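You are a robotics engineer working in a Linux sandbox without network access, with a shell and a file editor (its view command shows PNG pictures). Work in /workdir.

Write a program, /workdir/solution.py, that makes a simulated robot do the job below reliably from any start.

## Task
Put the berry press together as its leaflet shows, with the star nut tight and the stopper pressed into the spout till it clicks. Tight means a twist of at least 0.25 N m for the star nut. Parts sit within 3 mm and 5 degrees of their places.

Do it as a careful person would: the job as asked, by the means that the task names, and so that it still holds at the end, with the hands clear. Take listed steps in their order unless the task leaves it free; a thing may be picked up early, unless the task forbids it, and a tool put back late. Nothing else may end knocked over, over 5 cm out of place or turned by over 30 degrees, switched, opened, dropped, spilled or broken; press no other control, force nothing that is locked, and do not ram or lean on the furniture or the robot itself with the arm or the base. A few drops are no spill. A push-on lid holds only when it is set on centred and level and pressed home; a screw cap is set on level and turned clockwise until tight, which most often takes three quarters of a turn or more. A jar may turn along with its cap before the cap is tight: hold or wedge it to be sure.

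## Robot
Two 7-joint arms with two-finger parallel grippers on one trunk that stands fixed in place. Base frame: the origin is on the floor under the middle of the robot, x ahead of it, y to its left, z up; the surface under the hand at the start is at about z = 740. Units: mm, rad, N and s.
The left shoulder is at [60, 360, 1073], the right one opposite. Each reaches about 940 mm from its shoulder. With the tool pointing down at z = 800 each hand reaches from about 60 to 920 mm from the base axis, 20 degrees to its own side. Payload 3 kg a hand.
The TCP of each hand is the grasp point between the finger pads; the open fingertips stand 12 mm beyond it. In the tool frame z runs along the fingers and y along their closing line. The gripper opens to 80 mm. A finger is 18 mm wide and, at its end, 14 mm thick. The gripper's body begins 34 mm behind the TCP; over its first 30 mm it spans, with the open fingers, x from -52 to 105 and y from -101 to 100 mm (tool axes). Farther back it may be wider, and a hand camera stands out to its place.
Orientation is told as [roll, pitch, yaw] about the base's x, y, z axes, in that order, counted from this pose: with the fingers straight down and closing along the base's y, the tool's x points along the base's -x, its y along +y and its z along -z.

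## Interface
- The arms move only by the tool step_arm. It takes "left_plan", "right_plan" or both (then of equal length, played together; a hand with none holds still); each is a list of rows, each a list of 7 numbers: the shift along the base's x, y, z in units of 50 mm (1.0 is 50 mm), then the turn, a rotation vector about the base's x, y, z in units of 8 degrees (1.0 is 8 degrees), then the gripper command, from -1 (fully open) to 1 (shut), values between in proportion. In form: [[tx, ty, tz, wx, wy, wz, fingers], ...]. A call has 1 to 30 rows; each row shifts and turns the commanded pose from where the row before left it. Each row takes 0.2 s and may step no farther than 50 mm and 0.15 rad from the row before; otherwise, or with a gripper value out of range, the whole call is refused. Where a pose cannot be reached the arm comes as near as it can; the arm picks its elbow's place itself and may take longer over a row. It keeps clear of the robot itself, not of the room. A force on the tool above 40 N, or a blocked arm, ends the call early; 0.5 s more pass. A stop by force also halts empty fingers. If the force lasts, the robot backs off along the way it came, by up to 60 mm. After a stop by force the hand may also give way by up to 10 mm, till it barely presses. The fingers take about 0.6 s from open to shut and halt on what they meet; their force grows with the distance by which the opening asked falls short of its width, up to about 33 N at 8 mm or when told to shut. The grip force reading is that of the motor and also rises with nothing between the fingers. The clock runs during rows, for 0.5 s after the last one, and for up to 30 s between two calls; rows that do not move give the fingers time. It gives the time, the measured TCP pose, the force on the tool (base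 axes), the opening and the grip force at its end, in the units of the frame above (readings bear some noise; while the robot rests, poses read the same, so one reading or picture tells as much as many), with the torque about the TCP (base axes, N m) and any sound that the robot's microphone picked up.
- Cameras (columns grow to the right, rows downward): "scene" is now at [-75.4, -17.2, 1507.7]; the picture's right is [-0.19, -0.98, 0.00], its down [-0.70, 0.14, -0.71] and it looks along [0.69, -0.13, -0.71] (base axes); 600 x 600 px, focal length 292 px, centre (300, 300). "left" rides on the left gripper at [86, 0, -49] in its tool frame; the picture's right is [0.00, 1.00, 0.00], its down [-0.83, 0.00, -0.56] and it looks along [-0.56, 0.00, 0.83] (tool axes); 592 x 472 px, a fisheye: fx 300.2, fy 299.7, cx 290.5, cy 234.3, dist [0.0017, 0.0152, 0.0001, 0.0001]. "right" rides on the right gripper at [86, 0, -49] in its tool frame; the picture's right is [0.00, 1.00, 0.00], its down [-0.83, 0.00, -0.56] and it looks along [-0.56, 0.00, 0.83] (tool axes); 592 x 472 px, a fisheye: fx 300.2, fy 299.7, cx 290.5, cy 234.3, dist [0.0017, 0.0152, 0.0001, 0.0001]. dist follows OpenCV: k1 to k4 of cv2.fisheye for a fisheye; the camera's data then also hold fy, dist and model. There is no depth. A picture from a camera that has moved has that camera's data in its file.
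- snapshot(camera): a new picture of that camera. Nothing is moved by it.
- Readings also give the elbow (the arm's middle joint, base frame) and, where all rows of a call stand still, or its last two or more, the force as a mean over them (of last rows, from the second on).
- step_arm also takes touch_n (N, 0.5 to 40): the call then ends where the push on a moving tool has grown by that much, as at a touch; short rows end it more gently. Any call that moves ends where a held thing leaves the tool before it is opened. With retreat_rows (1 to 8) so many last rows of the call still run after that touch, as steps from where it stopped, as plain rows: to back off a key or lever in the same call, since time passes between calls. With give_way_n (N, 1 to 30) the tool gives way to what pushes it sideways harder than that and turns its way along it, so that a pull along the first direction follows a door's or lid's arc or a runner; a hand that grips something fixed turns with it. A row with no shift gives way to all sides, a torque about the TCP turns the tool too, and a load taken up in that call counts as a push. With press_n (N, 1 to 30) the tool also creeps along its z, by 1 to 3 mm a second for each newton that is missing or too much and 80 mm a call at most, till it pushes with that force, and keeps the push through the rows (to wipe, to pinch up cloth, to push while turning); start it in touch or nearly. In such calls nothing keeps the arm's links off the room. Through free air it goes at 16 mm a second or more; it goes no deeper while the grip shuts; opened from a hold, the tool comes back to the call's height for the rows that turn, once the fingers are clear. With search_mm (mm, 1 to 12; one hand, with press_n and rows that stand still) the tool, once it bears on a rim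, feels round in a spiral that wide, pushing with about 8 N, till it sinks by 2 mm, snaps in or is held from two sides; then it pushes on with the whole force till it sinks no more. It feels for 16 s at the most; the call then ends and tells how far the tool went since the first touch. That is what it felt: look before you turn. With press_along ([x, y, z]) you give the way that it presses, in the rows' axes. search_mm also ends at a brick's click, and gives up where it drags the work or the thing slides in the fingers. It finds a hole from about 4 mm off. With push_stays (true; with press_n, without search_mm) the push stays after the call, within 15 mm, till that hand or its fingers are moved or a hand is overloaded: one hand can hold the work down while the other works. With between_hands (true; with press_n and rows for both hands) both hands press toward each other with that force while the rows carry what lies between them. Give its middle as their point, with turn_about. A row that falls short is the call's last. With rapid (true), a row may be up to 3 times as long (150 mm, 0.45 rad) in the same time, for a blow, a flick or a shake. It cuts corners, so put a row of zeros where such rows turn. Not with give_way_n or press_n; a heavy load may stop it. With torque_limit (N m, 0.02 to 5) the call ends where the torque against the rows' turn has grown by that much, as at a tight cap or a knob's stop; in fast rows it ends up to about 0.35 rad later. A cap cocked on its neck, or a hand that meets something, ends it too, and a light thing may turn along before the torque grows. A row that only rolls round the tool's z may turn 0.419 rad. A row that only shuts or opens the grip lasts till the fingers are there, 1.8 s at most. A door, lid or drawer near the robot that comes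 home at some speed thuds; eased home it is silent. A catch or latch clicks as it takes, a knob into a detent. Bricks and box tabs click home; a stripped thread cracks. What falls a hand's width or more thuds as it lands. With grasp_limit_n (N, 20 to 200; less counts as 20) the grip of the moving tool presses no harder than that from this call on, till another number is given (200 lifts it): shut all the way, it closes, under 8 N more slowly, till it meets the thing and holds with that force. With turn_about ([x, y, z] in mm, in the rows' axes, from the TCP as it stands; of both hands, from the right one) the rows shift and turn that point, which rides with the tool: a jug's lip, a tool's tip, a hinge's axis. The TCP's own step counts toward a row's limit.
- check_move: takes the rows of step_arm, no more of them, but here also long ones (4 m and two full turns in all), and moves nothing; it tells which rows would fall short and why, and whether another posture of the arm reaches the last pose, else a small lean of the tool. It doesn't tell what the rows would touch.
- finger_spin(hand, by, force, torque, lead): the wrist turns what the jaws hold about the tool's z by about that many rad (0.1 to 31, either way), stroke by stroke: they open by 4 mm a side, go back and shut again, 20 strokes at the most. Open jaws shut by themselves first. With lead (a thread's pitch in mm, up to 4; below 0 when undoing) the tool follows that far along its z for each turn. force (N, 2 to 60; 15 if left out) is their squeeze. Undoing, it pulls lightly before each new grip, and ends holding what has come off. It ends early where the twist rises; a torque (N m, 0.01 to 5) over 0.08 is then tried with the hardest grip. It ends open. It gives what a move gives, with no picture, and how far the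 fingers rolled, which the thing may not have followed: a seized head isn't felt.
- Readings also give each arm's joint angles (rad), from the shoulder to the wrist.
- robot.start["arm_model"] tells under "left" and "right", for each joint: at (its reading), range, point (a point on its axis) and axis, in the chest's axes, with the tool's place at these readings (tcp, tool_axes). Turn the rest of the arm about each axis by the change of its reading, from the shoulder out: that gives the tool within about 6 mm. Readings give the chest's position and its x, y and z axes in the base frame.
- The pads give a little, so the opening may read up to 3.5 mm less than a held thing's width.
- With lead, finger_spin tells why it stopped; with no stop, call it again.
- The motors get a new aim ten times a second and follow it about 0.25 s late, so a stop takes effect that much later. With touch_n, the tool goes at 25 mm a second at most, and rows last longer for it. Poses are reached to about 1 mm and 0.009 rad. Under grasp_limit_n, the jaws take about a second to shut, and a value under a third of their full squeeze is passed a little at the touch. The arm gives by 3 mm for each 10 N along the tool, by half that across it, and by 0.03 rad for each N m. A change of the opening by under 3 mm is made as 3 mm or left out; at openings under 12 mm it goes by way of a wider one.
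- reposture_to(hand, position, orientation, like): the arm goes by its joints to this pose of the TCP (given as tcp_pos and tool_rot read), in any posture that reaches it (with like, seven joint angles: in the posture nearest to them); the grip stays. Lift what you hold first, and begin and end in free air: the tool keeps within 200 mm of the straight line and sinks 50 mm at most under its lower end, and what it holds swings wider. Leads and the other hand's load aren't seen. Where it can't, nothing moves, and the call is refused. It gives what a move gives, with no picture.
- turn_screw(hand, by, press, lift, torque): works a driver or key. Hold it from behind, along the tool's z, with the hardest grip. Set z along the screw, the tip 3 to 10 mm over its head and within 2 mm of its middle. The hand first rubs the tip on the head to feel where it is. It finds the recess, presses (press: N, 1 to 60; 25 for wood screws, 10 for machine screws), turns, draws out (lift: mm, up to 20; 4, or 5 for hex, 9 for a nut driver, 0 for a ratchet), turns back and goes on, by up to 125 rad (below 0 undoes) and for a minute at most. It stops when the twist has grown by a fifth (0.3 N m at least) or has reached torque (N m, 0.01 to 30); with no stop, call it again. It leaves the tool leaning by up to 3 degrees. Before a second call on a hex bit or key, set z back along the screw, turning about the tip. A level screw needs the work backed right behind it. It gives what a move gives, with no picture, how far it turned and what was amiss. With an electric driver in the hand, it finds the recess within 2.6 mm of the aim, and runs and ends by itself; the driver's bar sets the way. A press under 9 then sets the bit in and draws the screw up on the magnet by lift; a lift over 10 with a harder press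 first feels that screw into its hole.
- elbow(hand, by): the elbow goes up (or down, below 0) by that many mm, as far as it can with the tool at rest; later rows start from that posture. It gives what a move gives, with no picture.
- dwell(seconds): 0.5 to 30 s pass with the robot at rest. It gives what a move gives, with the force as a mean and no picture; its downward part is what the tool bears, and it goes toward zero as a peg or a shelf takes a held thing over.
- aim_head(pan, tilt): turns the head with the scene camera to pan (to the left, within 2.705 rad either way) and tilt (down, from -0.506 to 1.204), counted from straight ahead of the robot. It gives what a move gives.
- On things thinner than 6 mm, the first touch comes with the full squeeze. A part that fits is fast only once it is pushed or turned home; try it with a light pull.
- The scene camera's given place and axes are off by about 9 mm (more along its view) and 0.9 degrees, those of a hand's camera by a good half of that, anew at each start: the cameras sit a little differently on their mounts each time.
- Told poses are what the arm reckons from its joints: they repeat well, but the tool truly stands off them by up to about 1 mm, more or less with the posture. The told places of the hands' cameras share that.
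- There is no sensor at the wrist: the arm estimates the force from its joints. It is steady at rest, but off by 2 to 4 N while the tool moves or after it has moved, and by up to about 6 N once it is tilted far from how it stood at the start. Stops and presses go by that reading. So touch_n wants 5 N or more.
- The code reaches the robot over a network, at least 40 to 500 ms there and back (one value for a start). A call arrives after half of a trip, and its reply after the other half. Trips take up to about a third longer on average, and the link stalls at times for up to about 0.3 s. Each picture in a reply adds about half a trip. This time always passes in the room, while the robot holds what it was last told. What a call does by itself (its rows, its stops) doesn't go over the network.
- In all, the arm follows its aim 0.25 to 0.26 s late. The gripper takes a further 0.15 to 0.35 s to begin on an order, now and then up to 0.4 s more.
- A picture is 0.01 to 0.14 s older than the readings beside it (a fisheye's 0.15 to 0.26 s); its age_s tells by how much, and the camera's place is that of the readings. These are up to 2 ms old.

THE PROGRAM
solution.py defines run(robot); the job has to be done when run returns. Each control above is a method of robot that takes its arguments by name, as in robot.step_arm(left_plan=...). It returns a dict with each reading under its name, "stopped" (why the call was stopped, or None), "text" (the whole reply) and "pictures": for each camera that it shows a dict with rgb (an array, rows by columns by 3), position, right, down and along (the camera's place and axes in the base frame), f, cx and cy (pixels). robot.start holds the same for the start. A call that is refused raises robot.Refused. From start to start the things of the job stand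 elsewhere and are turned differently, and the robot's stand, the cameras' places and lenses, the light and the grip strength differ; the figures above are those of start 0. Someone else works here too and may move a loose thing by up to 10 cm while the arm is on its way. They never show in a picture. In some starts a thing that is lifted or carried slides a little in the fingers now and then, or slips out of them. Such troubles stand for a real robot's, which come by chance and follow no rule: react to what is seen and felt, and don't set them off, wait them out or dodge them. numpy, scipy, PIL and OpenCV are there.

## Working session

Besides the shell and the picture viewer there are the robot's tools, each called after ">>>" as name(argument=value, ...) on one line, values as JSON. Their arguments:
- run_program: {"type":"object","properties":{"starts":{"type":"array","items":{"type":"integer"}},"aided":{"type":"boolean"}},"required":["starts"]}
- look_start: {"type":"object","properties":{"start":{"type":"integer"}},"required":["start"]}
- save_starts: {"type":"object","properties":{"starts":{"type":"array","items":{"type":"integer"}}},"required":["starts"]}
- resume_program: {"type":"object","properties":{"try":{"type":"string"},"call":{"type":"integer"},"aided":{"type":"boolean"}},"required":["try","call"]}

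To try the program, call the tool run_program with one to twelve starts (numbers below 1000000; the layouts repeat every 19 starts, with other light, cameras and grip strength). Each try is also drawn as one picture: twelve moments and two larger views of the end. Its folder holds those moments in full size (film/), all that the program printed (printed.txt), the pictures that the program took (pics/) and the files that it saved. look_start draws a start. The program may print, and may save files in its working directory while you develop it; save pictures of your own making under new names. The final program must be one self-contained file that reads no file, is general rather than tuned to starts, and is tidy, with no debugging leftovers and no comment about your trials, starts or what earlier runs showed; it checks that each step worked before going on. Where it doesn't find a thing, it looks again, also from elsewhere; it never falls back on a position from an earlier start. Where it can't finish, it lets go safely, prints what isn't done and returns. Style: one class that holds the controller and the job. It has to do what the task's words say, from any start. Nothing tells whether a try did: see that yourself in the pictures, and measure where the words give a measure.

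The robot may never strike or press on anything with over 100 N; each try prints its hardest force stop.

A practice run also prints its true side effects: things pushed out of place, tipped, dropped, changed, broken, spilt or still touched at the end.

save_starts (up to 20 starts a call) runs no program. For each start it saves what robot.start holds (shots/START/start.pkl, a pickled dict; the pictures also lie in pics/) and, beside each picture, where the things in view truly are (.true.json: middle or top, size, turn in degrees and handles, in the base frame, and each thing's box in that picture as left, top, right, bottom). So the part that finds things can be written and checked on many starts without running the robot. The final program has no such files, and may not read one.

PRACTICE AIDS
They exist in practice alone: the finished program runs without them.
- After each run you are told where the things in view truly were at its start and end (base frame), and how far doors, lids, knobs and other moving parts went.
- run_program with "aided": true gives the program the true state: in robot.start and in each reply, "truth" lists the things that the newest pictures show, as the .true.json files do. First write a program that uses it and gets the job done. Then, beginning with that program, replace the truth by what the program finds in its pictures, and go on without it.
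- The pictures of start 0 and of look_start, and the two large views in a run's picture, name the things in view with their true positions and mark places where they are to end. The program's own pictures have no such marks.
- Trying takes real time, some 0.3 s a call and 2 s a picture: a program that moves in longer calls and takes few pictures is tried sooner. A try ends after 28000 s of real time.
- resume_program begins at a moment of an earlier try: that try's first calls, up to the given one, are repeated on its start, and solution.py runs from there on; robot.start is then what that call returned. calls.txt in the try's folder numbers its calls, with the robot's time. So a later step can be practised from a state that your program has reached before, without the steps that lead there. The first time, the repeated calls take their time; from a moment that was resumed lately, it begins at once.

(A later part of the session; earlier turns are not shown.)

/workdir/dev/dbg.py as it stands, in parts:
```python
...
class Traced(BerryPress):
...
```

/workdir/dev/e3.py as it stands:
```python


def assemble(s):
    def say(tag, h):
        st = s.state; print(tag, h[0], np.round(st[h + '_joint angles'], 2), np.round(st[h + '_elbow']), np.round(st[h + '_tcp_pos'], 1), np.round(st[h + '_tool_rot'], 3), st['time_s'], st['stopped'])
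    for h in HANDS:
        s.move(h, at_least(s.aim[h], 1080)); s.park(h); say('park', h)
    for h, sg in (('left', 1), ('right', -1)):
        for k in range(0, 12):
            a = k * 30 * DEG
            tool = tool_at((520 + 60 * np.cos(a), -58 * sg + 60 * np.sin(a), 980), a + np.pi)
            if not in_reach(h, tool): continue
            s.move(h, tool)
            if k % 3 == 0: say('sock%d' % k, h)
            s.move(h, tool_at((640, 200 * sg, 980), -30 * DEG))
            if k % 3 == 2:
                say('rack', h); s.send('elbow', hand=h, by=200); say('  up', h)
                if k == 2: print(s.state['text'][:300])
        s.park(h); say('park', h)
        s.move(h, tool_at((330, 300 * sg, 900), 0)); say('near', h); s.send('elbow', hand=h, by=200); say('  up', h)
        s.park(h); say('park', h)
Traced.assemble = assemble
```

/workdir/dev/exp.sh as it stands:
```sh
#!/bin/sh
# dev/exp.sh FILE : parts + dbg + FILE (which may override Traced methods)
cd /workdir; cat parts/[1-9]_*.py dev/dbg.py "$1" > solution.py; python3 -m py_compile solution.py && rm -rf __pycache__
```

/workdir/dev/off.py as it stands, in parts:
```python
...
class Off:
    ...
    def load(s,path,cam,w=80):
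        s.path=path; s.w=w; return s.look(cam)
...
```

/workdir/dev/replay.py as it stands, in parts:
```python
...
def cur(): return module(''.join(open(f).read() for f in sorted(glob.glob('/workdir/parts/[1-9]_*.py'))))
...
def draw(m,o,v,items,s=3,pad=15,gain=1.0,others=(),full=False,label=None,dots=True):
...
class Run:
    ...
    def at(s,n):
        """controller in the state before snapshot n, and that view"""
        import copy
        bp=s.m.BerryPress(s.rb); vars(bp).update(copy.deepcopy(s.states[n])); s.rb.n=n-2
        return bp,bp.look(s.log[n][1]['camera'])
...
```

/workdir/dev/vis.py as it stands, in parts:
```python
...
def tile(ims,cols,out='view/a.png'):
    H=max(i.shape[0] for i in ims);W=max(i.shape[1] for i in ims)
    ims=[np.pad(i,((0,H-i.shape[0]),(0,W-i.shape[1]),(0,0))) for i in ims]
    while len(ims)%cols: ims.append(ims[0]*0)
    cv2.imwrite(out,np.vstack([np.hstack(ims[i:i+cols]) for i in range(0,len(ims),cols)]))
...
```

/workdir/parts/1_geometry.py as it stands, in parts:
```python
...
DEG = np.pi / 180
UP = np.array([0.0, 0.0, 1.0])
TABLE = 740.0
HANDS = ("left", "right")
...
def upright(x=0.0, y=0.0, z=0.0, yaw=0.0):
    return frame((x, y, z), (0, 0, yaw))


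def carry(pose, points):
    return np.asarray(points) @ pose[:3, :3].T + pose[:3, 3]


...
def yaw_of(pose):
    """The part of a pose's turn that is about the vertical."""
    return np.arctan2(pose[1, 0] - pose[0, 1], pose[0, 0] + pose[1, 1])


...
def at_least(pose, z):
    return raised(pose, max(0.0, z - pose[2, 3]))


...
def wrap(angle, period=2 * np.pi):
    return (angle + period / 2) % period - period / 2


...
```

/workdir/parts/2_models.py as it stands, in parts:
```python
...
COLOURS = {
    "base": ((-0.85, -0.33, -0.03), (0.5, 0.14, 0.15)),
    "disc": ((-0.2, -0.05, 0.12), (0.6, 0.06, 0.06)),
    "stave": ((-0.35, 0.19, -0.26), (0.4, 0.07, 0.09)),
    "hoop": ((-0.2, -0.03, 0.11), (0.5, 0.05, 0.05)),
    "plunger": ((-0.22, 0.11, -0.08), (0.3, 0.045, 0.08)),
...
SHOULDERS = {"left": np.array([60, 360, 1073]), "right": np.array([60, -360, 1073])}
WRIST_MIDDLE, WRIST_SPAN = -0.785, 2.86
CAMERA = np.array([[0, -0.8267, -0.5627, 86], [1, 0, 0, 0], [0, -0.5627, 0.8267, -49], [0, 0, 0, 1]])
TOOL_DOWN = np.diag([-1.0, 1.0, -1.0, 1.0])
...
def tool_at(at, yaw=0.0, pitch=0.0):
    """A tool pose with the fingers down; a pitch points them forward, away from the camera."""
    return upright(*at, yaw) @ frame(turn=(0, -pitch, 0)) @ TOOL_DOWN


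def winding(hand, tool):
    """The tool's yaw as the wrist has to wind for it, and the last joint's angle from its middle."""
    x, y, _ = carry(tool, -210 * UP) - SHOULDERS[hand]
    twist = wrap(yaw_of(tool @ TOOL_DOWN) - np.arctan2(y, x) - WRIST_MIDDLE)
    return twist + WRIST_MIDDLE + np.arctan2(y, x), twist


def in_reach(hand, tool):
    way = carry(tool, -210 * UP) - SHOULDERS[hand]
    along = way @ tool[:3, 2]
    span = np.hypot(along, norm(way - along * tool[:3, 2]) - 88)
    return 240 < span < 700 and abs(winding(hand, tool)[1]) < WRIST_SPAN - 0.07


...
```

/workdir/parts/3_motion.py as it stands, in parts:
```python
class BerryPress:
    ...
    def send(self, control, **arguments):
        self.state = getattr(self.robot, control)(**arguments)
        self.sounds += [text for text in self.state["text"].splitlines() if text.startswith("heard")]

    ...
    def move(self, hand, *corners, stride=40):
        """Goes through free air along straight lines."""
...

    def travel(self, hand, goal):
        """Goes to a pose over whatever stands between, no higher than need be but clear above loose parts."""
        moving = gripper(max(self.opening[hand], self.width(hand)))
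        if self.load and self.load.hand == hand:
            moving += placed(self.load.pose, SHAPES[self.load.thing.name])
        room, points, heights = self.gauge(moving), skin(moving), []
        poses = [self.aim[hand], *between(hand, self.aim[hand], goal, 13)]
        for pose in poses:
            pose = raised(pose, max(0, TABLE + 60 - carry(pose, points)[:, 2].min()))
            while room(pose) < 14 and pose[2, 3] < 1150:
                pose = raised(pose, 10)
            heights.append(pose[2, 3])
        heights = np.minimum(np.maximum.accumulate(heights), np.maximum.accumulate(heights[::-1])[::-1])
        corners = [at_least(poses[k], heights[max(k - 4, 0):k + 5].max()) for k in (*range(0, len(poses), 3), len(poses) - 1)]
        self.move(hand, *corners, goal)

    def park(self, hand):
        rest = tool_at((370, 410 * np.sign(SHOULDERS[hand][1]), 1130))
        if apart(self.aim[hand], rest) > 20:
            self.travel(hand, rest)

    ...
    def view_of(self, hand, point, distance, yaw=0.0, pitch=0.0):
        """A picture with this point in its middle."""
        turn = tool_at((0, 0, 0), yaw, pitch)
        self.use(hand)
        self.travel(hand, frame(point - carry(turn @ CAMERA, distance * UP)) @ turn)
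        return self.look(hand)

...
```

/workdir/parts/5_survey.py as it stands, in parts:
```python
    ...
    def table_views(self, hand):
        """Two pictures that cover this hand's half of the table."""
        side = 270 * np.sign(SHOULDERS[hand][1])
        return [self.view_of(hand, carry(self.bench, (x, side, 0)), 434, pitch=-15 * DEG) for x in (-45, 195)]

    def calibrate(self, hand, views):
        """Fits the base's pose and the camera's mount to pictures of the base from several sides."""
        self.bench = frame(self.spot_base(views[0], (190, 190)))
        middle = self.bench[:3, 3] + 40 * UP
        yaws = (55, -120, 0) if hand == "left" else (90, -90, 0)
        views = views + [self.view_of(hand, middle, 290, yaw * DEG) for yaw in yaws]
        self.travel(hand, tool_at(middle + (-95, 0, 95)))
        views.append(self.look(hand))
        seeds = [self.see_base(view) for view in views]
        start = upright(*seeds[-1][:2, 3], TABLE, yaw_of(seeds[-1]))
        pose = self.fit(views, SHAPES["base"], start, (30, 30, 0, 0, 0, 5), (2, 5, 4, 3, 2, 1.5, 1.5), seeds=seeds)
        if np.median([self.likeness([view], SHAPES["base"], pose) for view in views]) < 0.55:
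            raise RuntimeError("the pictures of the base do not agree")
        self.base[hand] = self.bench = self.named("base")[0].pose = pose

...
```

>>> run_program(starts=[0])

```text
start 0: the program ran to its end; ended at 912 s after 574 calls; force stops 0; side effects: none; picture: runs/022_start0/film.png
truly, at the start (base frame, mm): oak stave middle [639.0, 258.0, 796.0], turned -98.0 degrees; oak stave middle [633.0, 219.0, 796.0], turned -98.0 degrees; oak stave middle [627.0, 179.0, 796.0], turned -98.0 degrees; oak stave middle [622.0, 140.0, 796.0], turned -98.0 degrees; oak stave middle [681.0, 252.0, 796.0], turned -98.0 degrees; oak stave middle [675.0, 213.0, 796.0], turned -98.0 degrees; oak stave middle [669.0, 173.0, 796.0], turned -98.0 degrees; oak stave middle [663.0, 133.0, 796.0], turned -98.0 degrees; oak stave middle [722.0, 246.0, 796.0], turned -98.0 degrees; oak stave middle [716.0, 207.0, 796.0], turned -98.0 degrees; oak stave middle [710.0, 167.0, 796.0], turned -98.0 degrees; oak stave middle [705.0, 127.0, 796.0], turned -98.0 degrees; drain disc middle [462.0, -237.0, 750.0], turned 135.0 degrees; beech plunger middle [441.0, -451.0, 766.0], turned 154.0 degrees; basket hoop middle [663.0, -254.0, 749.0], turned 119.0 degrees; walnut spacer middle [665.0, -433.0, 751.0], turned -83.0 degrees
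truly, at the end (base frame, mm): oak stave middle [590.0, -112.0, 812.0], turned 30.0 degrees; oak stave middle [564.0, 148.0, 765.0], turned -63.0 degrees; oak stave middle [560.0, -117.0, 812.0], turned 180.0 degrees; oak stave middle [567.0, 98.0, 746.0], turned -145.0 degrees; oak stave middle [619.0, -60.0, 812.0], turned 90.0 degrees; oak stave middle [465.0, -61.0, 782.0], turned 30.0 degrees; oak stave middle [609.0, -89.0, 812.0], turned 60.0 degrees; oak stave middle [595.0, 88.0, 751.0], turned 44.0 degrees; oak stave middle [590.0, -8.0, 812.0], turned 150.0 degrees; oak stave middle [549.0, 78.0, 755.0], turned -112.0 degrees; oak stave middle [612.0, -30.0, 812.0], turned 120.0 degrees; oak stave middle [671.0, -6.0, 746.0], turned -160.0 degrees; drain disc middle [560.0, -61.0, 790.0], turned 120.0 degrees; beech plunger middle [502.0, -263.0, 766.0], turned 160.0 degrees; basket hoop middle [600.0, -134.0, 810.0], turned 109.0 degrees; walnut spacer middle [581.0, -210.0, 751.0], turned -75.0 degrees
```

```bash
cd /workdir; chmod +x dev/*.sh; dev/exp.sh dev/e3.py; tail -5 solution.py
```

```text
                if k == 2: print(s.state['text'][:300])
        s.park(h); say('park', h)
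        s.move(h, tool_at((330, 300 * sg, 900), 0)); say('near', h); s.send('elbow', hand=h, by=200); say('  up', h)
        s.park(h); say('park', h)
Traced.assemble = assemble
```

>>> run_program(starts=[0])

```text
start 0: the program crashed; ended at 104 s after 32 calls; force stops 0; side effects: none; picture: runs/023_start0/film.png
truly, at the start (base frame, mm): oak stave middle [639.0, 258.0, 796.0], turned -98.0 degrees; oak stave middle [633.0, 219.0, 796.0], turned -98.0 degrees; oak stave middle [627.0, 179.0, 796.0], turned -98.0 degrees; oak stave middle [622.0, 140.0, 796.0], turned -98.0 degrees; oak stave middle [681.0, 252.0, 796.0], turned -98.0 degrees; oak stave middle [675.0, 213.0, 796.0], turned -98.0 degrees; oak stave middle [669.0, 173.0, 796.0], turned -98.0 degrees; oak stave middle [663.0, 133.0, 796.0], turned -98.0 degrees; oak stave middle [722.0, 246.0, 796.0], turned -98.0 degrees; oak stave middle [716.0, 207.0, 796.0], turned -98.0 degrees; oak stave middle [710.0, 167.0, 796.0], turned -98.0 degrees; oak stave middle [705.0, 127.0, 796.0], turned -98.0 degrees; drain disc middle [462.0, -237.0, 750.0], turned 135.0 degrees; beech plunger middle [441.0, -451.0, 766.0], turned 154.0 degrees; basket hoop middle [663.0, -254.0, 749.0], turned 119.0 degrees; walnut spacer middle [665.0, -433.0, 751.0], turned -83.0 degrees
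truly, at the end (base frame, mm): oak stave middle [639.0, 258.0, 796.0], turned -98.0 degrees; oak stave middle [633.0, 219.0, 796.0], turned -98.0 degrees; oak stave middle [627.0, 179.0, 796.0], turned -98.0 degrees; oak stave middle [622.0, 140.0, 796.0], turned -98.0 degrees; oak stave middle [681.0, 252.0, 796.0], turned -98.0 degrees; oak stave middle [675.0, 213.0, 796.0], turned -98.0 degrees; oak stave middle [669.0, 173.0, 796.0], turned -98.0 degrees; oak stave middle [663.0, 133.0, 796.0], turned -98.0 degrees; oak stave middle [722.0, 246.0, 796.0], turned -98.0 degrees; oak stave middle [716.0, 207.0, 796.0], turned -98.0 degrees; oak stave middle [710.0, 167.0, 796.0], turned -98.0 degrees; oak stave middle [705.0, 127.0, 796.0], turned -98.0 degrees; drain disc middle [462.0, -237.0, 750.0], turned 135.0 degrees; beech plunger middle [441.0, -451.0, 766.0], turned 154.0 degrees; basket hoop middle [663.0, -254.0, 749.0], turned 119.0 degrees; walnut spacer middle [665.0, -433.0, 751.0], turned -83.0 degrees
.4   1.98  0.14  0.91 -0.35] [ 206.  290. 1357.] [640.3 201.9 980.5] [-0.002 -0.004 -0.525] 33.2 None
  up l [ 0.65  0.27 -0.4   1.98  0.14  0.91 -0.35] [ 206.  290. 1357.] [640.2 201.7 980.7] [-0.002 -0.006 -0.525] 34.3 None
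time_s: 34.3
left_tcp_pos: [640.2, 201.7, 980.7]
left_tool_rot: [-0.002, -0.006, -0.525]
left_contact_force: [0.0, -2.3, -1.8]
left_torque: [0.37, 0.03, 0.05]
left_gripper_width: 80.1
left_grasp_force: 0.1
left_joint angles: [0.646, 0.274, -0.401, 1.977, 0.138, 0.911, -0.353]
left_elbow: [205.9, 290
sock3 l [ 0.78  0.2  -0.13  2.05  0.03  0.89 -0.94] [ 169.  266. 1366.] [520.    3.3 981. ] [ 0.002  0.004 -1.578] 37.0 None
rack l [ 0.66  0.28 -0.42  1.97  0.14  0.92 -0.36] [ 207.  289. 1356.] [640.3 201.7 980.4] [-0.002  0.    -0.527] 49.9 None
  up l [ 0.66  0.28 -0.42  1.97  0.14  0.92 -0.36] [ 206.  289. 1356.] [640.3 201.7 981.3] [ 0.     0.    -0.527] 51.1 None
sock6 l [ 1.02  0.19 -0.22  2.07  0.05  0.88  0.76] [ 148.  251. 1368.] [460.  -56.  980.3] [-0.004 -0.002 -0.003] 53.9 None
rack l [ 0.67  0.28 -0.43  1.97  0.15  0.92 -0.36] [ 206.  288. 1356.] [640.4 202.3 980.4] [ 0.     0.    -0.525] 69.5 None
  up l [ 0.68  0.28 -0.43  1.97  0.14  0.92 -0.36] [ 206.  287. 1356.] [640.3 201.7 980.6] [ 0.     0.    -0.524] 70.6 None
rack l [ 0.65  0.28 -0.4   1.97  0.13  0.92 -0.35] [ 206.  290. 1356.] [639.9 201.5 980.8] [ 0.     0.002 -0.525] 94.9 None
  up l [ 0.65  0.28 -0.4   1.97  0.13  0.92 -0.35] [ 206.  290. 1356.] [639.9 201.5 980.8] [ 0.     0.002 -0.527] 96.0 None
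park l [ 0.37 -0.87 -0.42  2.6  -0.32  1.38  0.15] [-108.  461. 1334.] [ 370.4  411.9 1130.8] [-0.003 -0.002 -0.005] 99.3 None
Traceback (most recent call last):
  File "solution.py", line 1134, in run
    try: job.assemble()
         ~~~~~~~~~~~~^^
  File "solution.py", line 1156, in assemble
    s.move(h, tool_at((330, 300 * sg, 900), 0)); say('near', h); s.send('elbow', hand=h, by=200); say('  up', h)
    ~~~~~~^^^^^^^^^^^^^^^^^^^^^^^^^^^^^^^^^^^^^
  File "solution.py", line 370, in move
    raise RuntimeError(f"the {hand} arm was stopped on its way: {self.state['stopped']}")
RuntimeError: the left arm was stopped on its way: stopped in row 8 (left hand): the arm was blocked (forearm on something outside); the commanded pose is now the measured one
```

```bash
cd /workdir; head -8 runs/023_start0/printed.txt; python3 - <<'E'
import pickle,numpy as np
L=pickle.load(open('runs/023_start0/log.pkl','rb'))
for i,(n,k,r) in enumerate(L):
    if n=='elbow' and i<14: print([t for t in r['text'].splitlines() if not t.startswith(('left_','right_'))])
    print(i,n,np.round(r['left_joint angles'],2),np.round(r['left_elbow']),np.round(r['left_tcp_pos']),round(r['left_tool_rot'][2]*57.3))
import json
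print(L[0][2]['arm_model']['left'])
E
```

```text
park l [-0.01 -0.79 -0.12  2.61 -0.09  1.32 -0.07] [-108.  368. 1353.] [ 370.3  410.3 1130.1] [0. 0. 0.] 3.9 None
park r [ 0.05 -0.8  -0.17  2.62 -0.13  1.32 -0.03] [-110. -383. 1351.] [ 369.7 -409.9 1129.9] [ 0.002  0.    -0.002] 7.7 None
sock0 l [ 0.61  0.44  0.07  1.7  -0.04  1.   -2.45] [ 228.  235. 1324.] [579.5 -56.8 980.7] [0.000e+00 1.000e-03 3.136e+00] 13.3 None
rack l [ 0.64  0.27 -0.4   1.98  0.14  0.91 -0.35] [ 206.  290. 1357.] [640.3 201.9 980.5] [-0.002 -0.004 -0.525] 33.2 None
  up l [ 0.65  0.27 -0.4   1.98  0.14  0.91 -0.35] [ 206.  290. 1357.] [640.2 201.7 980.7] [-0.002 -0.006 -0.525] 34.3 None
time_s: 34.3
left_tcp_pos: [640.2, 201.7, 980.7]
left_tool_rot: [-0.002, -0.006, -0.525]
0 start [ 0.15 -0.01  0.09  1.99  0.    1.16  0.24] [ 137.  341. 1390.] [ 596.  228. 1106.] 0
1 step_arm [ 0.15 -0.01  0.09  1.99  0.    1.16  0.24] [ 137.  341. 1390.] [ 596.  229. 1106.] 0
2 step_arm [-0.01 -0.79 -0.12  2.61 -0.09  1.32 -0.07] [-108.  368. 1353.] [ 370.  410. 1130.] 0
3 step_arm [-0.01 -0.79 -0.12  2.61 -0.09  1.32 -0.07] [-108.  368. 1353.] [ 370.  410. 1130.] 0
4 step_arm [-0.01 -0.79 -0.12  2.61 -0.09  1.32 -0.07] [-108.  368. 1353.] [ 370.  410. 1130.] 0
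5 step_arm [ 0.61  0.44  0.07  1.7  -0.04  1.   -2.45] [ 228.  235. 1324.] [580. -57. 981.] 180
6 step_arm [ 0.66  0.28 -0.42  1.97  0.14  0.92 -0.36] [ 207.  289. 1356.] [640. 202. 980.] -30
7 step_arm [ 0.68  0.37 -0.04  1.8   0.01  0.97 -1.98] [ 211.  242. 1338.] [573. -26. 981.] -150
8 step_arm [ 0.67  0.28 -0.42  1.98  0.14  0.91 -0.36] [ 206.  289. 1357.] [640. 202. 981.] -30
9 step_arm [ 0.72  0.28 -0.08  1.94  0.02  0.92 -1.47] [ 190.  255. 1354.] [550.  -4. 981.] -120
10 step_arm [ 0.64  0.27 -0.4   1.98  0.14  0.91 -0.35] [ 206.  290. 1357.] [640. 202. 980.] -30
['time_s: 34.3', 'left hand out of reach, approached as far as the arm can: row 1', 'chest position: [0.1, 0.1, 1073.2]', 'chest axes: [[1.0, 0.0, 0.0], [0.0, 1.0, 0.0], [0.0, 0.0, 1.0]]', 'head pan, tilt: [-0.192, 0.789]']
11 elbow [ 0.65  0.27 -0.4   1.98  0.14  0.91 -0.35] [ 206.  290. 1357.] [640. 202. 981.] -30
12 step_arm [ 0.78  0.2  -0.13  2.05  0.03  0.89 -0.94] [ 169.  266. 1366.] [520.   3. 981.] -90
13 step_arm [ 0.66  0.28 -0.42  1.97  0.14  0.92 -0.35] [ 206.  289. 1356.] [640. 202. 981.] -30
14 step_arm [ 0.87  0.15 -0.18  2.12  0.03  0.87 -0.37] [ 154.  270. 1373.] [490.  -4. 980.] -60
15 step_arm [ 0.66  0.28 -0.42  1.97  0.14  0.92 -0.36] [ 206.  289. 1356.] [640. 202. 981.] -30
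16 step_arm [ 0.95  0.15 -0.2   2.13  0.04  0.87  0.2 ] [ 147.  266. 1373.] [468. -27. 981.] -30
17 step_arm [ 0.66  0.28 -0.42  1.97  0.14  0.92 -0.36] [ 207.  289. 1356.] [640. 202. 980.] -30
18 elbow [ 0.66  0.28 -0.42  1.97  0.14  0.92 -0.36] [ 206.  289. 1356.] [640. 202. 981.] -30
19 step_arm [ 1.02  0.19 -0.22  2.07  0.05  0.88  0.76] [ 148.  251. 1368.] [460. -56. 980.] 0
20 step_arm [ 0.66  0.28 -0.42  1.98  0.14  0.91 -0.35] [ 206.  289. 1356.] [640. 202. 981.] -30
21 step_arm [ 1.15  0.28 -0.34  1.96  0.11  0.92  1.28] [ 151.  224. 1356.] [467. -86. 980.] 30
22 step_arm [ 0.68  0.28 -0.44  1.97  0.15  0.92 -0.36] [ 206.  288. 1356.] [640. 202. 980.] -30
23 step_arm [ 1.21  0.38 -0.42  1.83  0.18  0.96  1.75] [ 158.  197. 1339.] [ 490. -108.  981.] 60
24 step_arm [ 0.67  0.28 -0.43  1.97  0.15  0.92 -0.36] [ 206.  288. 1356.] [640. 202. 980.] -30
25 elbow [ 0.68  0.28 -0.43  1.97  0.14  0.92 -0.36] [ 206.  287. 1356.] [640. 202. 981.] -30
26 step_arm [ 0.6   0.49  0.19  1.63 -0.1   1.03 -3.37] [ 232.  223. 1314.] [ 551. -109.  980.] 120
27 step_arm [ 0.67  0.28 -0.43  1.97  0.14  0.92 -0.36] [ 206.  288. 1356.] [640. 202. 981.] -30
28 step_arm [ 0.62  0.48  0.11  1.63 -0.06  1.03 -2.91] [ 233.  224. 1315.] [571. -86. 981.] 150
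29 step_arm [ 0.65  0.28 -0.4   1.97  0.13  0.92 -0.35] [ 206.  290. 1356.] [640. 202. 981.] -30
30 elbow [ 0.65  0.28 -0.4   1.97  0.13  0.92 -0.35] [ 206.  290. 1356.] [640. 202. 981.] -30
31 step_arm [ 0.37 -0.87 -0.42  2.6  -0.32  1.38  0.15] [-108.  461. 1334.] [ 370.  412. 1131.] 0
32 step_arm [ 0.55 -0.74 -0.56  3.03 -0.5   0.83  0.48] [ -54.  482. 1353.] [338. 323. 943.] 0
{'at': [0.14608, -0.01065, 0.0939, 1.99055, 0.00105, 1.16204, 0.23963], 'range': [[-2.86234, 2.86234], [-1.72788, 1.72788], [-2.86234, 2.86234], [0.10472, 3.03687], [-2.86234, 2.86234], [-0.57596, 3.12414], [-3.64774, 2.07694]], 'point': [[60.0, 360.0, 0.0], [60.0, 360.0, 0.0], [56.6, 360.5, 316.0], [136.8, 340.9, 316.9], [510.9, 249.3, 239.8], [510.9, 249.3, 239.8], [596.3, 228.5, 132.8]], 'axis': [[0.0, 0.0, -1.0], [0.1456, 0.9893, 0.0], [0.0106, -0.0016, -0.9999], [0.2378, 0.9713, 0.001], [-0.8912, 0.2178, 0.3978], [0.2374, 0.9714, 0.0], [0.0003, -0.0001, 1.0]], 'slides': [False, False, False, False, False, False, False], 'tcp': [596.3, 228.5, 32.8], 'tool_axes': [[-1.0, 0.0001, 0.0003], [0.0001, 1.0, 0.0001], [-0.0003, 0.0001, -1.0]]}
```

```bash
cd /workdir; python3 - <<'E'
import re
p='parts/3_motion.py'; s=open(p).read()
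s=s.replace('''        rest = tool_at((370, 410 * np.sign(SHOULDERS[hand][1]), 1130))
''','''        rest = tool_at((540, self.bench[1, 3] + 420 * np.sign(SHOULDERS[hand][1]), 1130))
''')
s=s.replace('''    def travel(self, hand, goal):
        """Goes to a pose over whatever stands between, no higher than need be but clear above loose parts."""
''','''    def straighten(self, hand):
        """Brings the elbow back upright, as it wanders sideways toward the wall while the wrist winds."""
        joints = self.state[hand + "_joint angles"]
        if abs(joints[2]) > 0.6 and not self.load:
            self.move(hand, at_least(self.aim[hand], 1030))
            self.send("reposture_to", hand=hand, position=self.state[hand + "_tcp_pos"], orientation=self.state[hand + "_tool_rot"],
                      like=[joints[0] + joints[2], joints[1], 0, joints[3], 0, joints[5], joints[6]])
            self.aim[hand] = self.tool(hand)

    def travel(self, hand, goal):
        """Goes to a pose over whatever stands between, no higher than need be but clear above loose parts."""
        self.straighten(hand)
''')
open(p,'w').write(s)
E
cat > dev/e3.py <<'E'


def assemble(s):
    def say(tag, h):
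        st = s.state; print(tag, h[0], np.round(st[h + '_joint angles'], 2), np.round(st[h + '_elbow']), np.round(st[h + '_tcp_pos']), round(st[h + '_tool_rot'][2] * 57.3), st['time_s'], st['stopped'] or '')
    s.bench = upright(560, -60, TABLE)
    for h in HANDS:
        s.move(h, at_least(s.aim[h], 1080)); s.park(h); say('park', h)
    for h, sg in (('left', 1), ('right', -1)):
        for yaw in (-2.6, 2.6, -2.75):
            tool = tool_at((600, -60 * sg, 980), 0)
            tool = tool_at((600, -60 * sg, 980), yaw - winding(h, tool)[1])
            s.move(h, tool); say('far', h)
            s.move(h, tool_at((450, 250 * sg, 980), -30 * DEG)); say('back', h)
            if abs(s.state[h + '_joint angles'][2]) > 0.6: s.straighten(h); say('  straight', h)
        s.park(h); say('park', h)
Traced.assemble = assemble
E
dev/exp.sh dev/e3.py
```

```text
(no output)
```

>>> run_program(starts=[0])

```text
start 0: the program crashed; ended at 49 s after 12 calls; force stops 0; side effects: none; picture: runs/024_start0/film.png
truly, at the start (base frame, mm): oak stave middle [639.0, 258.0, 796.0], turned -98.0 degrees; oak stave middle [633.0, 219.0, 796.0], turned -98.0 degrees; oak stave middle [627.0, 179.0, 796.0], turned -98.0 degrees; oak stave middle [622.0, 140.0, 796.0], turned -98.0 degrees; oak stave middle [681.0, 252.0, 796.0], turned -98.0 degrees; oak stave middle [675.0, 213.0, 796.0], turned -98.0 degrees; oak stave middle [669.0, 173.0, 796.0], turned -98.0 degrees; oak stave middle [663.0, 133.0, 796.0], turned -98.0 degrees; oak stave middle [722.0, 246.0, 796.0], turned -98.0 degrees; oak stave middle [716.0, 207.0, 796.0], turned -98.0 degrees; oak stave middle [710.0, 167.0, 796.0], turned -98.0 degrees; oak stave middle [705.0, 127.0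, 796.0], turned -98.0 degrees; drain disc middle [462.0, -237.0, 750.0], turned 135.0 degrees; beech plunger middle [441.0, -451.0, 766.0], turned 154.0 degrees; basket hoop middle [663.0, -254.0, 749.0], turned 119.0 degrees; walnut spacer middle [665.0, -433.0, 751.0], turned -83.0 degrees
truly, at the end (base frame, mm): oak stave middle [639.0, 258.0, 796.0], turned -98.0 degrees; oak stave middle [633.0, 219.0, 796.0], turned -98.0 degrees; oak stave middle [627.0, 179.0, 796.0], turned -98.0 degrees; oak stave middle [622.0, 140.0, 796.0], turned -98.0 degrees; oak stave middle [681.0, 252.0, 796.0], turned -98.0 degrees; oak stave middle [675.0, 213.0, 796.0], turned -98.0 degrees; oak stave middle [669.0, 173.0, 796.0], turned -98.0 degrees; oak stave middle [663.0, 133.0, 796.0], turned -98.0 degrees; oak stave middle [722.0, 246.0, 796.0], turned -98.0 degrees; oak stave middle [716.0, 207.0, 796.0], turned -98.0 degrees; oak stave middle [710.0, 167.0, 796.0], turned -98.0 degrees; oak stave middle [705.0, 127.0, 796.0], turned -98.0 degrees; drain disc middle [462.0, -237.0, 750.0], turned 135.0 degrees; beech plunger middle [441.0, -451.0, 766.0], turned 154.0 degrees; basket hoop middle [663.0, -254.0, 749.0], turned 119.0 degrees; walnut spacer middle [665.0, -433.0, 751.0], turned -83.0 degrees
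park l [ 0.04 -0.24 -0.04  2.18 -0.01  1.2   0.01] [  64.  363. 1400.] [ 540.  360. 1130.] 0 3.0 
park r [ 0.01 -0.2  -0.24  2.14 -0.05  1.2  -0.21] [  75. -379. 1399.] [ 540. -481. 1131.] 0 6.9 
far l [ 0.36  0.53  0.37  1.6  -0.21  1.05 -3.27] [ 262.  253. 1306.] [601. -61. 979.] 128 13.8 
back l [ 0.19 -0.3   0.09  2.65  0.04  0.78 -0.27] [  45.  355. 1399.] [450. 249. 980.] -30 20.1 
far l [ 0.48  0.51  0.22  1.6  -0.12  1.04  1.89] [ 251.  240. 1309.] [600. -60. 978.] 66 23.5 
back l [ 0.17 -0.3   0.11  2.65  0.05  0.78 -0.28] [  45.  354. 1399.] [450. 249. 979.] -30 27.0 
far l [ 0.37  0.53  0.36  1.59 -0.21  1.06 -3.41] [ 262.  251. 1306.] [601. -62. 979.] 120 33.5 
back l [ 0.21 -0.3   0.07  2.65  0.03  0.79 -0.27] [  46.  357. 1399.] [450. 249. 980.] -30 39.9 
park l [ 0.03 -0.24 -0.03  2.18 -0.    1.2   0.  ] [  65.  362. 1400.] [ 541.  359. 1129.] 0 42.4 
Traceback (most recent call last):
  File "solution.py", line 1144, in run
    try: job.assemble()
         ~~~~~~~~~~~~^^
  File "solution.py", line 1159, in assemble
    s.move(h, tool); say('far', h)
    ~~~~~~^^^^^^^^^
  File "solution.py", line 374, in move
    raise RuntimeError(f"the {hand} arm fell short of its aim")
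RuntimeError: the right arm fell short of its aim
```

```bash
cd /workdir; python3 - <<'E'
import pickle,numpy as np
L=pickle.load(open('runs/024_start0/log.pkl','rb'))
for i,(n,k,r) in list(enumerate(L))[-3:]:
    print([t for t in r['text'].splitlines() if not t.startswith(('left_','right_','chest','head'))])
    print(i,n,np.round(r['right_joint angles'],2),np.round(r['right_elbow']),np.round(r['right_tcp_pos']),np.round(np.array(r['right_tool_rot'])*57.3))
print(L[0][2]['arm_model']['right']['range'])
# j3 statistics in real runs
import glob
for d in sorted(glob.glob('runs/019_*'))+sorted(glob.glob('runs/02[12]_*')):
    L=pickle.load(open(d+'/log.pkl','rb'))
    out=[]
    for h in ('left','right'):
        J=np.array([r[h+'_joint angles'] for n,k,r in L if h+'_joint angles' in r]); E=np.array([r[h+'_elbow'] for n,k,r in L if h+'_elbow' in r])
        out.append((round(J[:,2].min(),2),round(J[:,2].max(),2),round(abs(E[:,1]).max())))
    print(d,len(L),out)
E
```

```text
['time_s: 39.9', "left joints allow a turn about the tool's z of: [4.189, -2.443]"]
10 step_arm [ 0.01 -0.2  -0.24  2.14 -0.05  1.2  -0.2 ] [  75. -379. 1399.] [ 540. -480. 1130.] [ 0.  0. -0.]
['time_s: 42.4', "left joints allow a turn about the tool's z of: [3.665, -2.094]"]
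11 step_arm [ 0.01 -0.2  -0.24  2.14 -0.05  1.2  -0.2 ] [  75. -379. 1399.] [ 540. -480. 1130.] [ 0.  0. -0.]
['time_s: 49.0', 'right hand out of reach, approached as far as the arm can: row 17 (row 17: joint 7 at its end (1 is at the shoulder); short by 15.0 mm and 0.07 rad)', "right joints allow a turn about the tool's z of: [0.0, -5.76]"]
12 step_arm [-1.54 -1.59  1.25  1.76  1.53  1.89  2.07] [ 130.  -41. 1091.] [ 589.  -35. 1007.] [   0.   -0. -128.]
[[-2.86234, 2.86234], [-1.72788, 1.72788], [-2.86234, 2.86234], [0.10472, 3.03687], [-2.86234, 2.86234], [-0.57596, 3.12414], [-3.64774, 2.07694]]
runs/019_start10 422 [(np.float64(-0.73), np.float64(0.74), 400), (np.float64(-2.57), np.float64(0.3), 417)]
runs/019_start11 480 [(np.float64(-0.99), np.float64(0.9), 396), (np.float64(-0.84), np.float64(0.13), 516)]
runs/019_start2 278 [(np.float64(-0.58), np.float64(0.51), 367), (np.float64(-0.95), np.float64(0.17), 602)]
runs/019_start3 315 [(np.float64(-0.45), np.float64(0.46), 376), (np.float64(-1.02), np.float64(0.26), 628)]
runs/019_start4 242 [(np.float64(-0.18), np.float64(0.5), 374), (np.float64(-0.63), np.float64(0.16), 525)]
runs/019_start5 327 [(np.float64(-0.01), np.float64(0.85), 359), (np.float64(-2.05), np.float64(0.3), 634)]
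runs/019_start6 291 [(np.float64(-0.33), np.float64(0.5), 363), (np.float64(-0.9), np.float64(0.17), 580)]
runs/019_start7 359 [(np.float64(-0.48), np.float64(0.78), 363), (np.float64(-2.31), np.float64(0.33), 607)]
runs/019_start8 278 [(np.float64(-0.45), np.float64(0.53), 366), (np.float64(-0.94), np.float64(0.29), 579)]
runs/019_start9 283 [(np.float64(-0.37), np.float64(0.53), 362), (np.float64(-0.67), np.float64(0.19), 534)]
runs/021_start12 502 [(np.float64(-1.9), np.float64(0.65), 412), (np.float64(-2.3), np.float64(0.17), 672)]
runs/021_start13 693 [(np.float64(-0.1), np.float64(2.56), 558), (np.float64(-2.59), np.float64(0.19), 614)]
runs/021_start14 550 [(np.float64(-1.38), np.float64(0.5), 560), (np.float64(-2.56), np.float64(0.26), 525)]
runs/021_start15 593 [(np.float64(-2.6), np.float64(0.58), 427), (np.float64(-2.57), np.float64(0.25), 543)]
runs/022_start0 575 [(np.float64(-2.56), np.float64(0.65), 433), (np.float64(-0.99), np.float64(0.17), 534)]
```

```bash
cd /workdir; python3 - <<'E'
import pickle,numpy as np
L=pickle.load(open('runs/024_start0/log.pkl','rb'))
m=L[0][2]['arm_model']['right']; print(m['at'],m['axis'],m['point'])
for d in ['runs/019_start11','runs/021_start13','runs/021_start14']:
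  L=pickle.load(open(d+'/log.pkl','rb')); last={}
  for i,(n,k,r) in enumerate(L):
    for h,sy in (('left',360),('right',-360)):
        if h+'_joint angles' in r:
            J=np.array(r[h+'_joint angles']); p=r[h+'_tcp_pos']; az=np.arctan2(p[1]-sy,p[0]-60)
            big=abs(J[2])>0.9
            if big and not last.get(h): print(d[5:],i,h,J.round(2),np.round(p),np.round(np.array(r[h+'_tool_rot'])*57.3),'yaw-az',round((r[h+'_tool_rot'][2]-az+np.pi)%(2*np.pi)-np.pi,2))
            last[h]=big
E
```

```text
[0.25587, -0.27035, 0.13893, 2.30872, 0.04224, 1.10148, 0.37176] [[0.0, 0.0, 1.0], [-0.2531, 0.9674, 0.0], [-0.2584, -0.0676, 0.9637], [-0.3798, 0.9243, -0.037], [0.831, 0.3234, -0.4526], [-0.3623, 0.9321, 0.0007], [-0.0006, 0.0006, -1.0]] [[60.0, -360.0, 0.0], [60.0, -360.0, 0.0], [-21.7, -381.4, 304.5], [51.6, -350.4, 326.3], [404.3, -209.5, 226.1], [404.3, -209.5, 226.1], [486.2, -177.6, 119.0]]
019_start11 431 left [ 0.05  0.8   0.9   1.59 -0.66  1.1  -3.44] [ 559. -110.  930.] [ 1.  0. 99.] yaw-az 2.48
019_start11 444 left [ 1.92  0.96 -0.95  2.05  0.98  0.48  0.38] [ 446. -111.  808.] [  0. -20.  -0.] yaw-az 0.88
021_start13 35 right [ 1.87  0.44 -1.11  2.05  0.48  0.95  2.08] [451.  65. 970.] [ -0.  -0. -90.] yaw-az -2.4
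021_start13 52 right [ 1.82  0.26 -1.12  2.25  0.32  0.81  0.48] [461.  -9. 954.] [0. 0. 0.] yaw-az -0.71
021_start13 196 right [ 2.56 -0.39 -1.93  2.15 -0.1   1.2   0.74] [439. -65. 959.] [-0. 25. -0.] yaw-az -0.67
021_start13 220 left [-1.78 -0.54  2.14  2.2   0.68  0.76  0.39] [570. 168. 878.] [ 0.  0. 28.] yaw-az 0.85
021_start13 486 right [ 2.15 -0.81 -2.05  2.26 -1.1   0.8   0.88] [ 565. -281.  815.] [0. 0. 0.] yaw-az -0.15
021_start13 603 left [-0.99 -0.7   1.87  2.64  1.25  0.7  -0.79] [369. 125. 816.] [  0.   0. -34.] yaw-az 0.06
021_start13 614 right [ 1.73  0.35 -1.1   2.11  0.57  1.32  0.32] [407. -11. 958.] [ 0. 25.  0.] yaw-az -0.79
021_start13 626 right [ 1.4   0.52 -1.1   1.96  0.57  1.44  0.04] [ 516. -122.  959.] [ 0. 25.  0.] yaw-az -0.48
021_start13 634 left [-0.59 -0.6   1.81  2.79  1.29  0.61 -1.01] [266.  91. 815.] [  0.  -0. -60.] yaw-az -0.13
021_start13 672 left [-0.25  0.05  1.04  2.85  1.09  0.32 -2.3 ] [301. 121. 824.] [   0.  -20. -117.] yaw-az -1.26
021_start14 274 left [ 1.39  0.43 -0.9   1.95  0.53  1.39  0.24] [478.  41. 959.] [-0. 25.  0.] yaw-az 0.65
021_start14 331 left [ 1.29  0.55 -0.96  1.84  0.56  1.46  0.11] [534.  89. 958.] [ 0. 25.  0.] yaw-az 0.52
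021_start14 343 left [ 1.13  0.72 -0.91  1.61  0.97  1.4   0.83] [622.  24. 960.] [ 0. 25. 50.] yaw-az 1.42
021_start14 442 right [ 1.14  0.83 -1.02  1.49  0.74  1.66  0.02] [607. -83. 959.] [ 0. 25.  1.] yaw-az -0.46
021_start14 506 left [ 1.32  0.21 -0.96  2.17  0.32  1.28  0.18] [475. 157. 959.] [ 0. 25.  0.] yaw-az 0.46
021_start14 531 left [ 1.66  0.22 -1.38  2.27  0.33  1.29  0.08] [461. 206. 959.] [ 0. 25.  0.] yaw-az 0.37
021_start14 543 left [ 1.18  0.64 -0.93  1.7   0.6   1.53  0.07] [570.  96. 960.] [ 0. 25.  0.] yaw-az 0.48
```

```bash
cd /workdir; python3 - <<'E'
p='parts/2_models.py'; s=open(p).read()
s=s.replace('''WRIST_MIDDLE, WRIST_SPAN = -0.785, 2.86
''','''SIDES = {"left": 1, "right": -1}
''')
s=s.replace('''    """The tool's yaw as the wrist has to wind for it, and the last joint's angle from its middle."""
    x, y, _ = carry(tool, -210 * UP) - SHOULDERS[hand]
    twist = wrap(yaw_of(tool @ TOOL_DOWN) - np.arctan2(y, x) - WRIST_MIDDLE)
    return twist + WRIST_MIDDLE + np.arctan2(y, x), twist
''','''    """The tool's yaw as the wrist has to wind for it, and the last joint's angle. The arms are mirrored."""
    x, y, _ = carry(tool, -210 * UP) - SHOULDERS[hand]
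    twist = wrap(SIDES[hand] * (yaw_of(tool @ TOOL_DOWN) - np.arctan2(y, x)) + 45 * DEG) - 45 * DEG
    return SIDES[hand] * twist + np.arctan2(y, x), twist
''')
s=s.replace("abs(winding(hand, tool)[1]) < WRIST_SPAN - 0.07","-3.58 < winding(hand, tool)[1] < 2.0")
open(p,'w').write(s)
p='parts/3_motion.py'; s=open(p).read()
s=s.replace("420 * np.sign(SHOULDERS[hand][1])","420 * SIDES[hand]")
open(p,'w').write(s)
p='parts/5_survey.py'; s=open(p).read()
s=s.replace("270 * np.sign(SHOULDERS[hand][1])","270 * SIDES[hand]")
s=s.replace('''        yaws = (55, -120, 0) if hand == "left" else (90, -90, 0)
        views = views + [self.view_of(hand, middle, 290, yaw * DEG) for yaw in yaws]''','''        views = views + [self.view_of(hand, middle, 290, SIDES[hand] * yaw * DEG) for yaw in (55, -120, 0)]''')
open(p,'w').write(s)
E
cat > dev/samples.py <<'E'
from replay import *
RUNS=['021_start12','021_start13','021_start14','021_start15','022_start0']
def samples(m,runs=RUNS,only=None):
    k=-1
    for run in runs:
        R=Run(run,m); S=[t for t in R.trace if t[1]=='sample']
        for t in S:
            k+=1
            if only is not None and k not in only: continue
            n,_,name,n0,pose,truth,idx=t
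            ns=[x for x in sorted(R.states) if n0<x<=n]
            if not ns: continue
            got=[R.at(x) for x in ns]; bp=got[-1][0]
            yield k,run,name,bp,[v for _,v in got],bp.things[idx],truth
E
cd dev; cat > w1.py <<'E'
from samples import *
m=cur()
ims=[]
for k,run,name,bp,views,thing,truth in samples(m):
    print(k,run,name,len(views),thing.pose[:3,3].round())
    if k in (0,2,4,13,15,17,27,29):
        v=views[-1]; mean,spread=m.COLOURS[name]
        t=np.exp(-.5*(((v.colour-mean)/spread)**2).sum(-1))*v.mask
        ims+= [draw(m,bp,v,[],s=.66,label=k), cv2.resize(cv2.rotate(cv2.cvtColor((255*t).astype(np.uint8),cv2.COLOR_GRAY2BGR),cv2.ROTATE_180),None,fx=.66,fy=.66)]
tile(ims,4)
E
python3 w1.py
```

```text
0 021_start12 stave 5 [504. 152. 879.]
1 021_start12 stave 5 [457.  60. 786.]
2 021_start12 stave 5 [501. 174. 809.]
3 021_start12 stave 5 [560. 309. 799.]
4 021_start12 hoop 5 [577. -72. 880.]
5 021_start12 plunger 5 [447. -42. 880.]
6 021_start12 spacer 5 [495.   1. 920.]
7 021_start12 spacer 5 [ 469. -235.  807.]
8 021_start12 washer 5 [450. 215. 852.]
9 021_start12 nut 5 [442.  75. 928.]
10 021_start12 stopper 5 [410. 177. 799.]
11 021_start13 stave 5 [470.  15. 939.]
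12 021_start13 stave 5 [423.   6. 849.]
13 021_start13 stave 5 [491. -64. 822.]
15 021_start13 stave 5 [478. 108. 808.]
16 021_start13 stave 5 [479. 174. 799.]
17 021_start13 stave 5 [551. 218. 799.]
18 021_start13 hoop 5 [ 552. -189.  801.]
19 021_start13 plunger 5 [ 300. -489.  750.]
20 021_start13 spacer 5 [449. -87. 944.]
21 021_start13 spacer 5 [ 486. -131.  891.]
22 021_start13 washer 5 [459. -11. 932.]
23 021_start13 nut 5 [418.  12. 945.]
24 021_start13 stopper 5 [301. 121. 798.]
25 021_start14 stave 5 [543.  76. 849.]
26 021_start14 stave 5 [518.  -7. 829.]
27 021_start14 stave 5 [542.  78. 799.]
28 021_start14 stave 5 [540.  74. 799.]
29 021_start14 stave 5 [530.  42. 787.]
30 021_start14 stave 5 [587.  90. 799.]
31 021_start14 stave 5 [596.  44. 825.]
32 021_start14 spacer 5 [660. -82. 860.]
33 021_start14 washer 5 [472. 117. 816.]
34 021_start14 nut 5 [419.  47. 826.]
35 021_start14 stopper 5 [513. 206. 799.]
36 021_start15 stave 5 [544. -39. 939.]
37 021_start15 stave 5 [532.  20. 849.]
38 021_start15 stave 5 [554.  44. 829.]
39 021_start15 stave 5 [571. 118. 809.]
40 021_start15 stave 5 [656. 135. 799.]
41 021_start15 stave 5 [650. 191. 799.]
42 021_start15 hoop 5 [ 618. -189.  873.]
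43 021_start15 plunger 5 [ 506. -418.  800.]
44 021_start15 spacer 5 [ 512. -111.  875.]
45 021_start15 spacer 5 [ 631. -140.  881.]
46 021_start15 washer 5 [556.  22. 949.]
47 021_start15 nut 5 [561. 303. 809.]
48 021_start15 stopper 5 [446.  -9. 782.]
49 022_start0 stave 5 [572.   0. 939.]
50 022_start0 stave 5 [592. 112. 799.]
51 022_start0 stave 5 [591.  46. 809.]
52 022_start0 stave 5 [507. -28. 799.]
53 022_start0 stave 5 [627.  68. 798.]
54 022_start0 stave 5 [614.  71. 799.]
55 022_start0 hoop 5 [ 589. -116.  946.]
56 022_start0 plunger 5 [ 512. -216.  876.]
57 022_start0 spacer 5 [ 591. -169.  898.]
58 022_start0 spacer 5 [ 729. -351.  799.]
59 022_start0 washer 5 [518. 108. 850.]
60 022_start0 nut 5 [540. -18. 946.]
61 022_start0 stopper 5 [446. -60. 783.]
```

View /workdir/view/a.png

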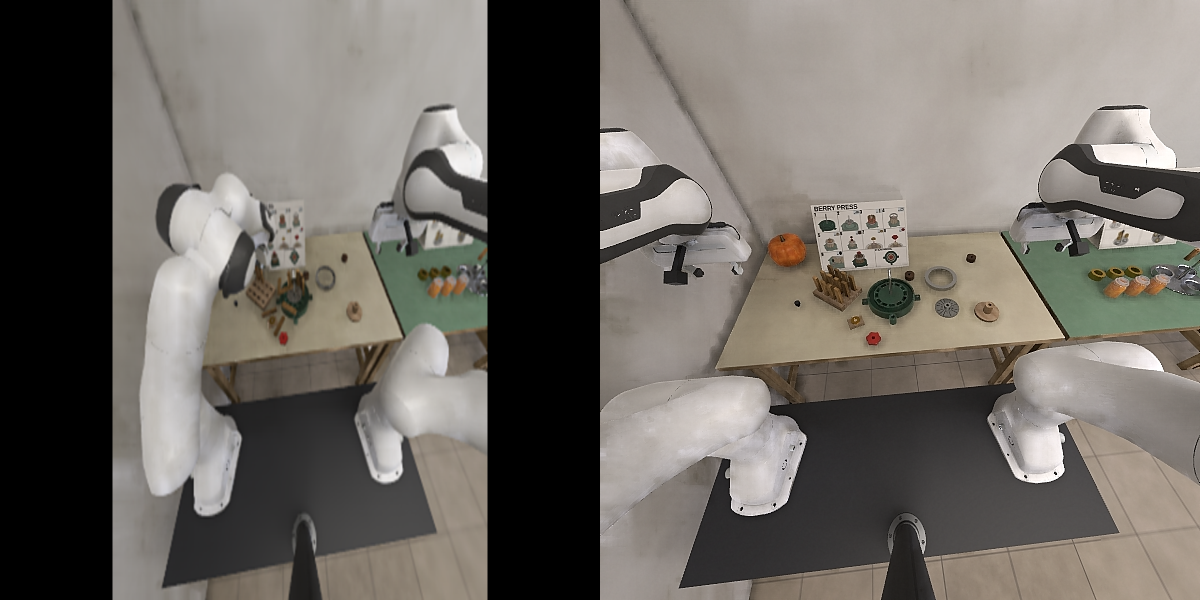

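```bash
cd /workdir/dev; grep -n -A12 "def tile" vis.py; ls -la ../view | tail -5
```

```text
53:def tile(ims,cols,out='view/a.png'):
54-    H=max(i.shape[0] for i in ims);W=max(i.shape[1] for i in ims)
55-    ims=[np.pad(i,((0,H-i.shape[0]),(0,W-i.shape[1]),(0,0))) for i in ims]
56-    while len(ims)%cols: ims.append(ims[0]*0)
57-    cv2.imwrite(out,np.vstack([np.hstack(ims[i:i+cols]) for i in range(0,len(ims),cols)]))
58-def plan_view(v,c,z,half,res):
59-    g=np.arange(-half,half+1e-6,res); X,Y=np.meshgrid(c[0]+g,c[1]+g,indexing='ij')
60-    return sample(v.img,project(v,np.stack([X,Y,np.full_like(X,z)],-1))),g
-rw-r--r-- 1 agent agent  313636 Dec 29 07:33 b.png
-rw-r--r-- 1 agent agent 2487877 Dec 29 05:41 c.png
-rw-r--r-- 1 agent agent 3156504 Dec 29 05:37 m0.png
-rw-r--r-- 1 agent agent 3196451 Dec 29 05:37 m1.png
-rw-r--r-- 1 agent agent 3210370 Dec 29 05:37 m2.png
```

```bash
cd /workdir/dev; sed -i "s#out='view/a.png'#out='/workdir/view/a.png'#" vis.py; sed -i "s/    print(k,run.*//; s/samples(m)/samples(m,only=(0,2,13,15,27,29))/" w1.py; python3 w1.py
```

```text
(no output)
```

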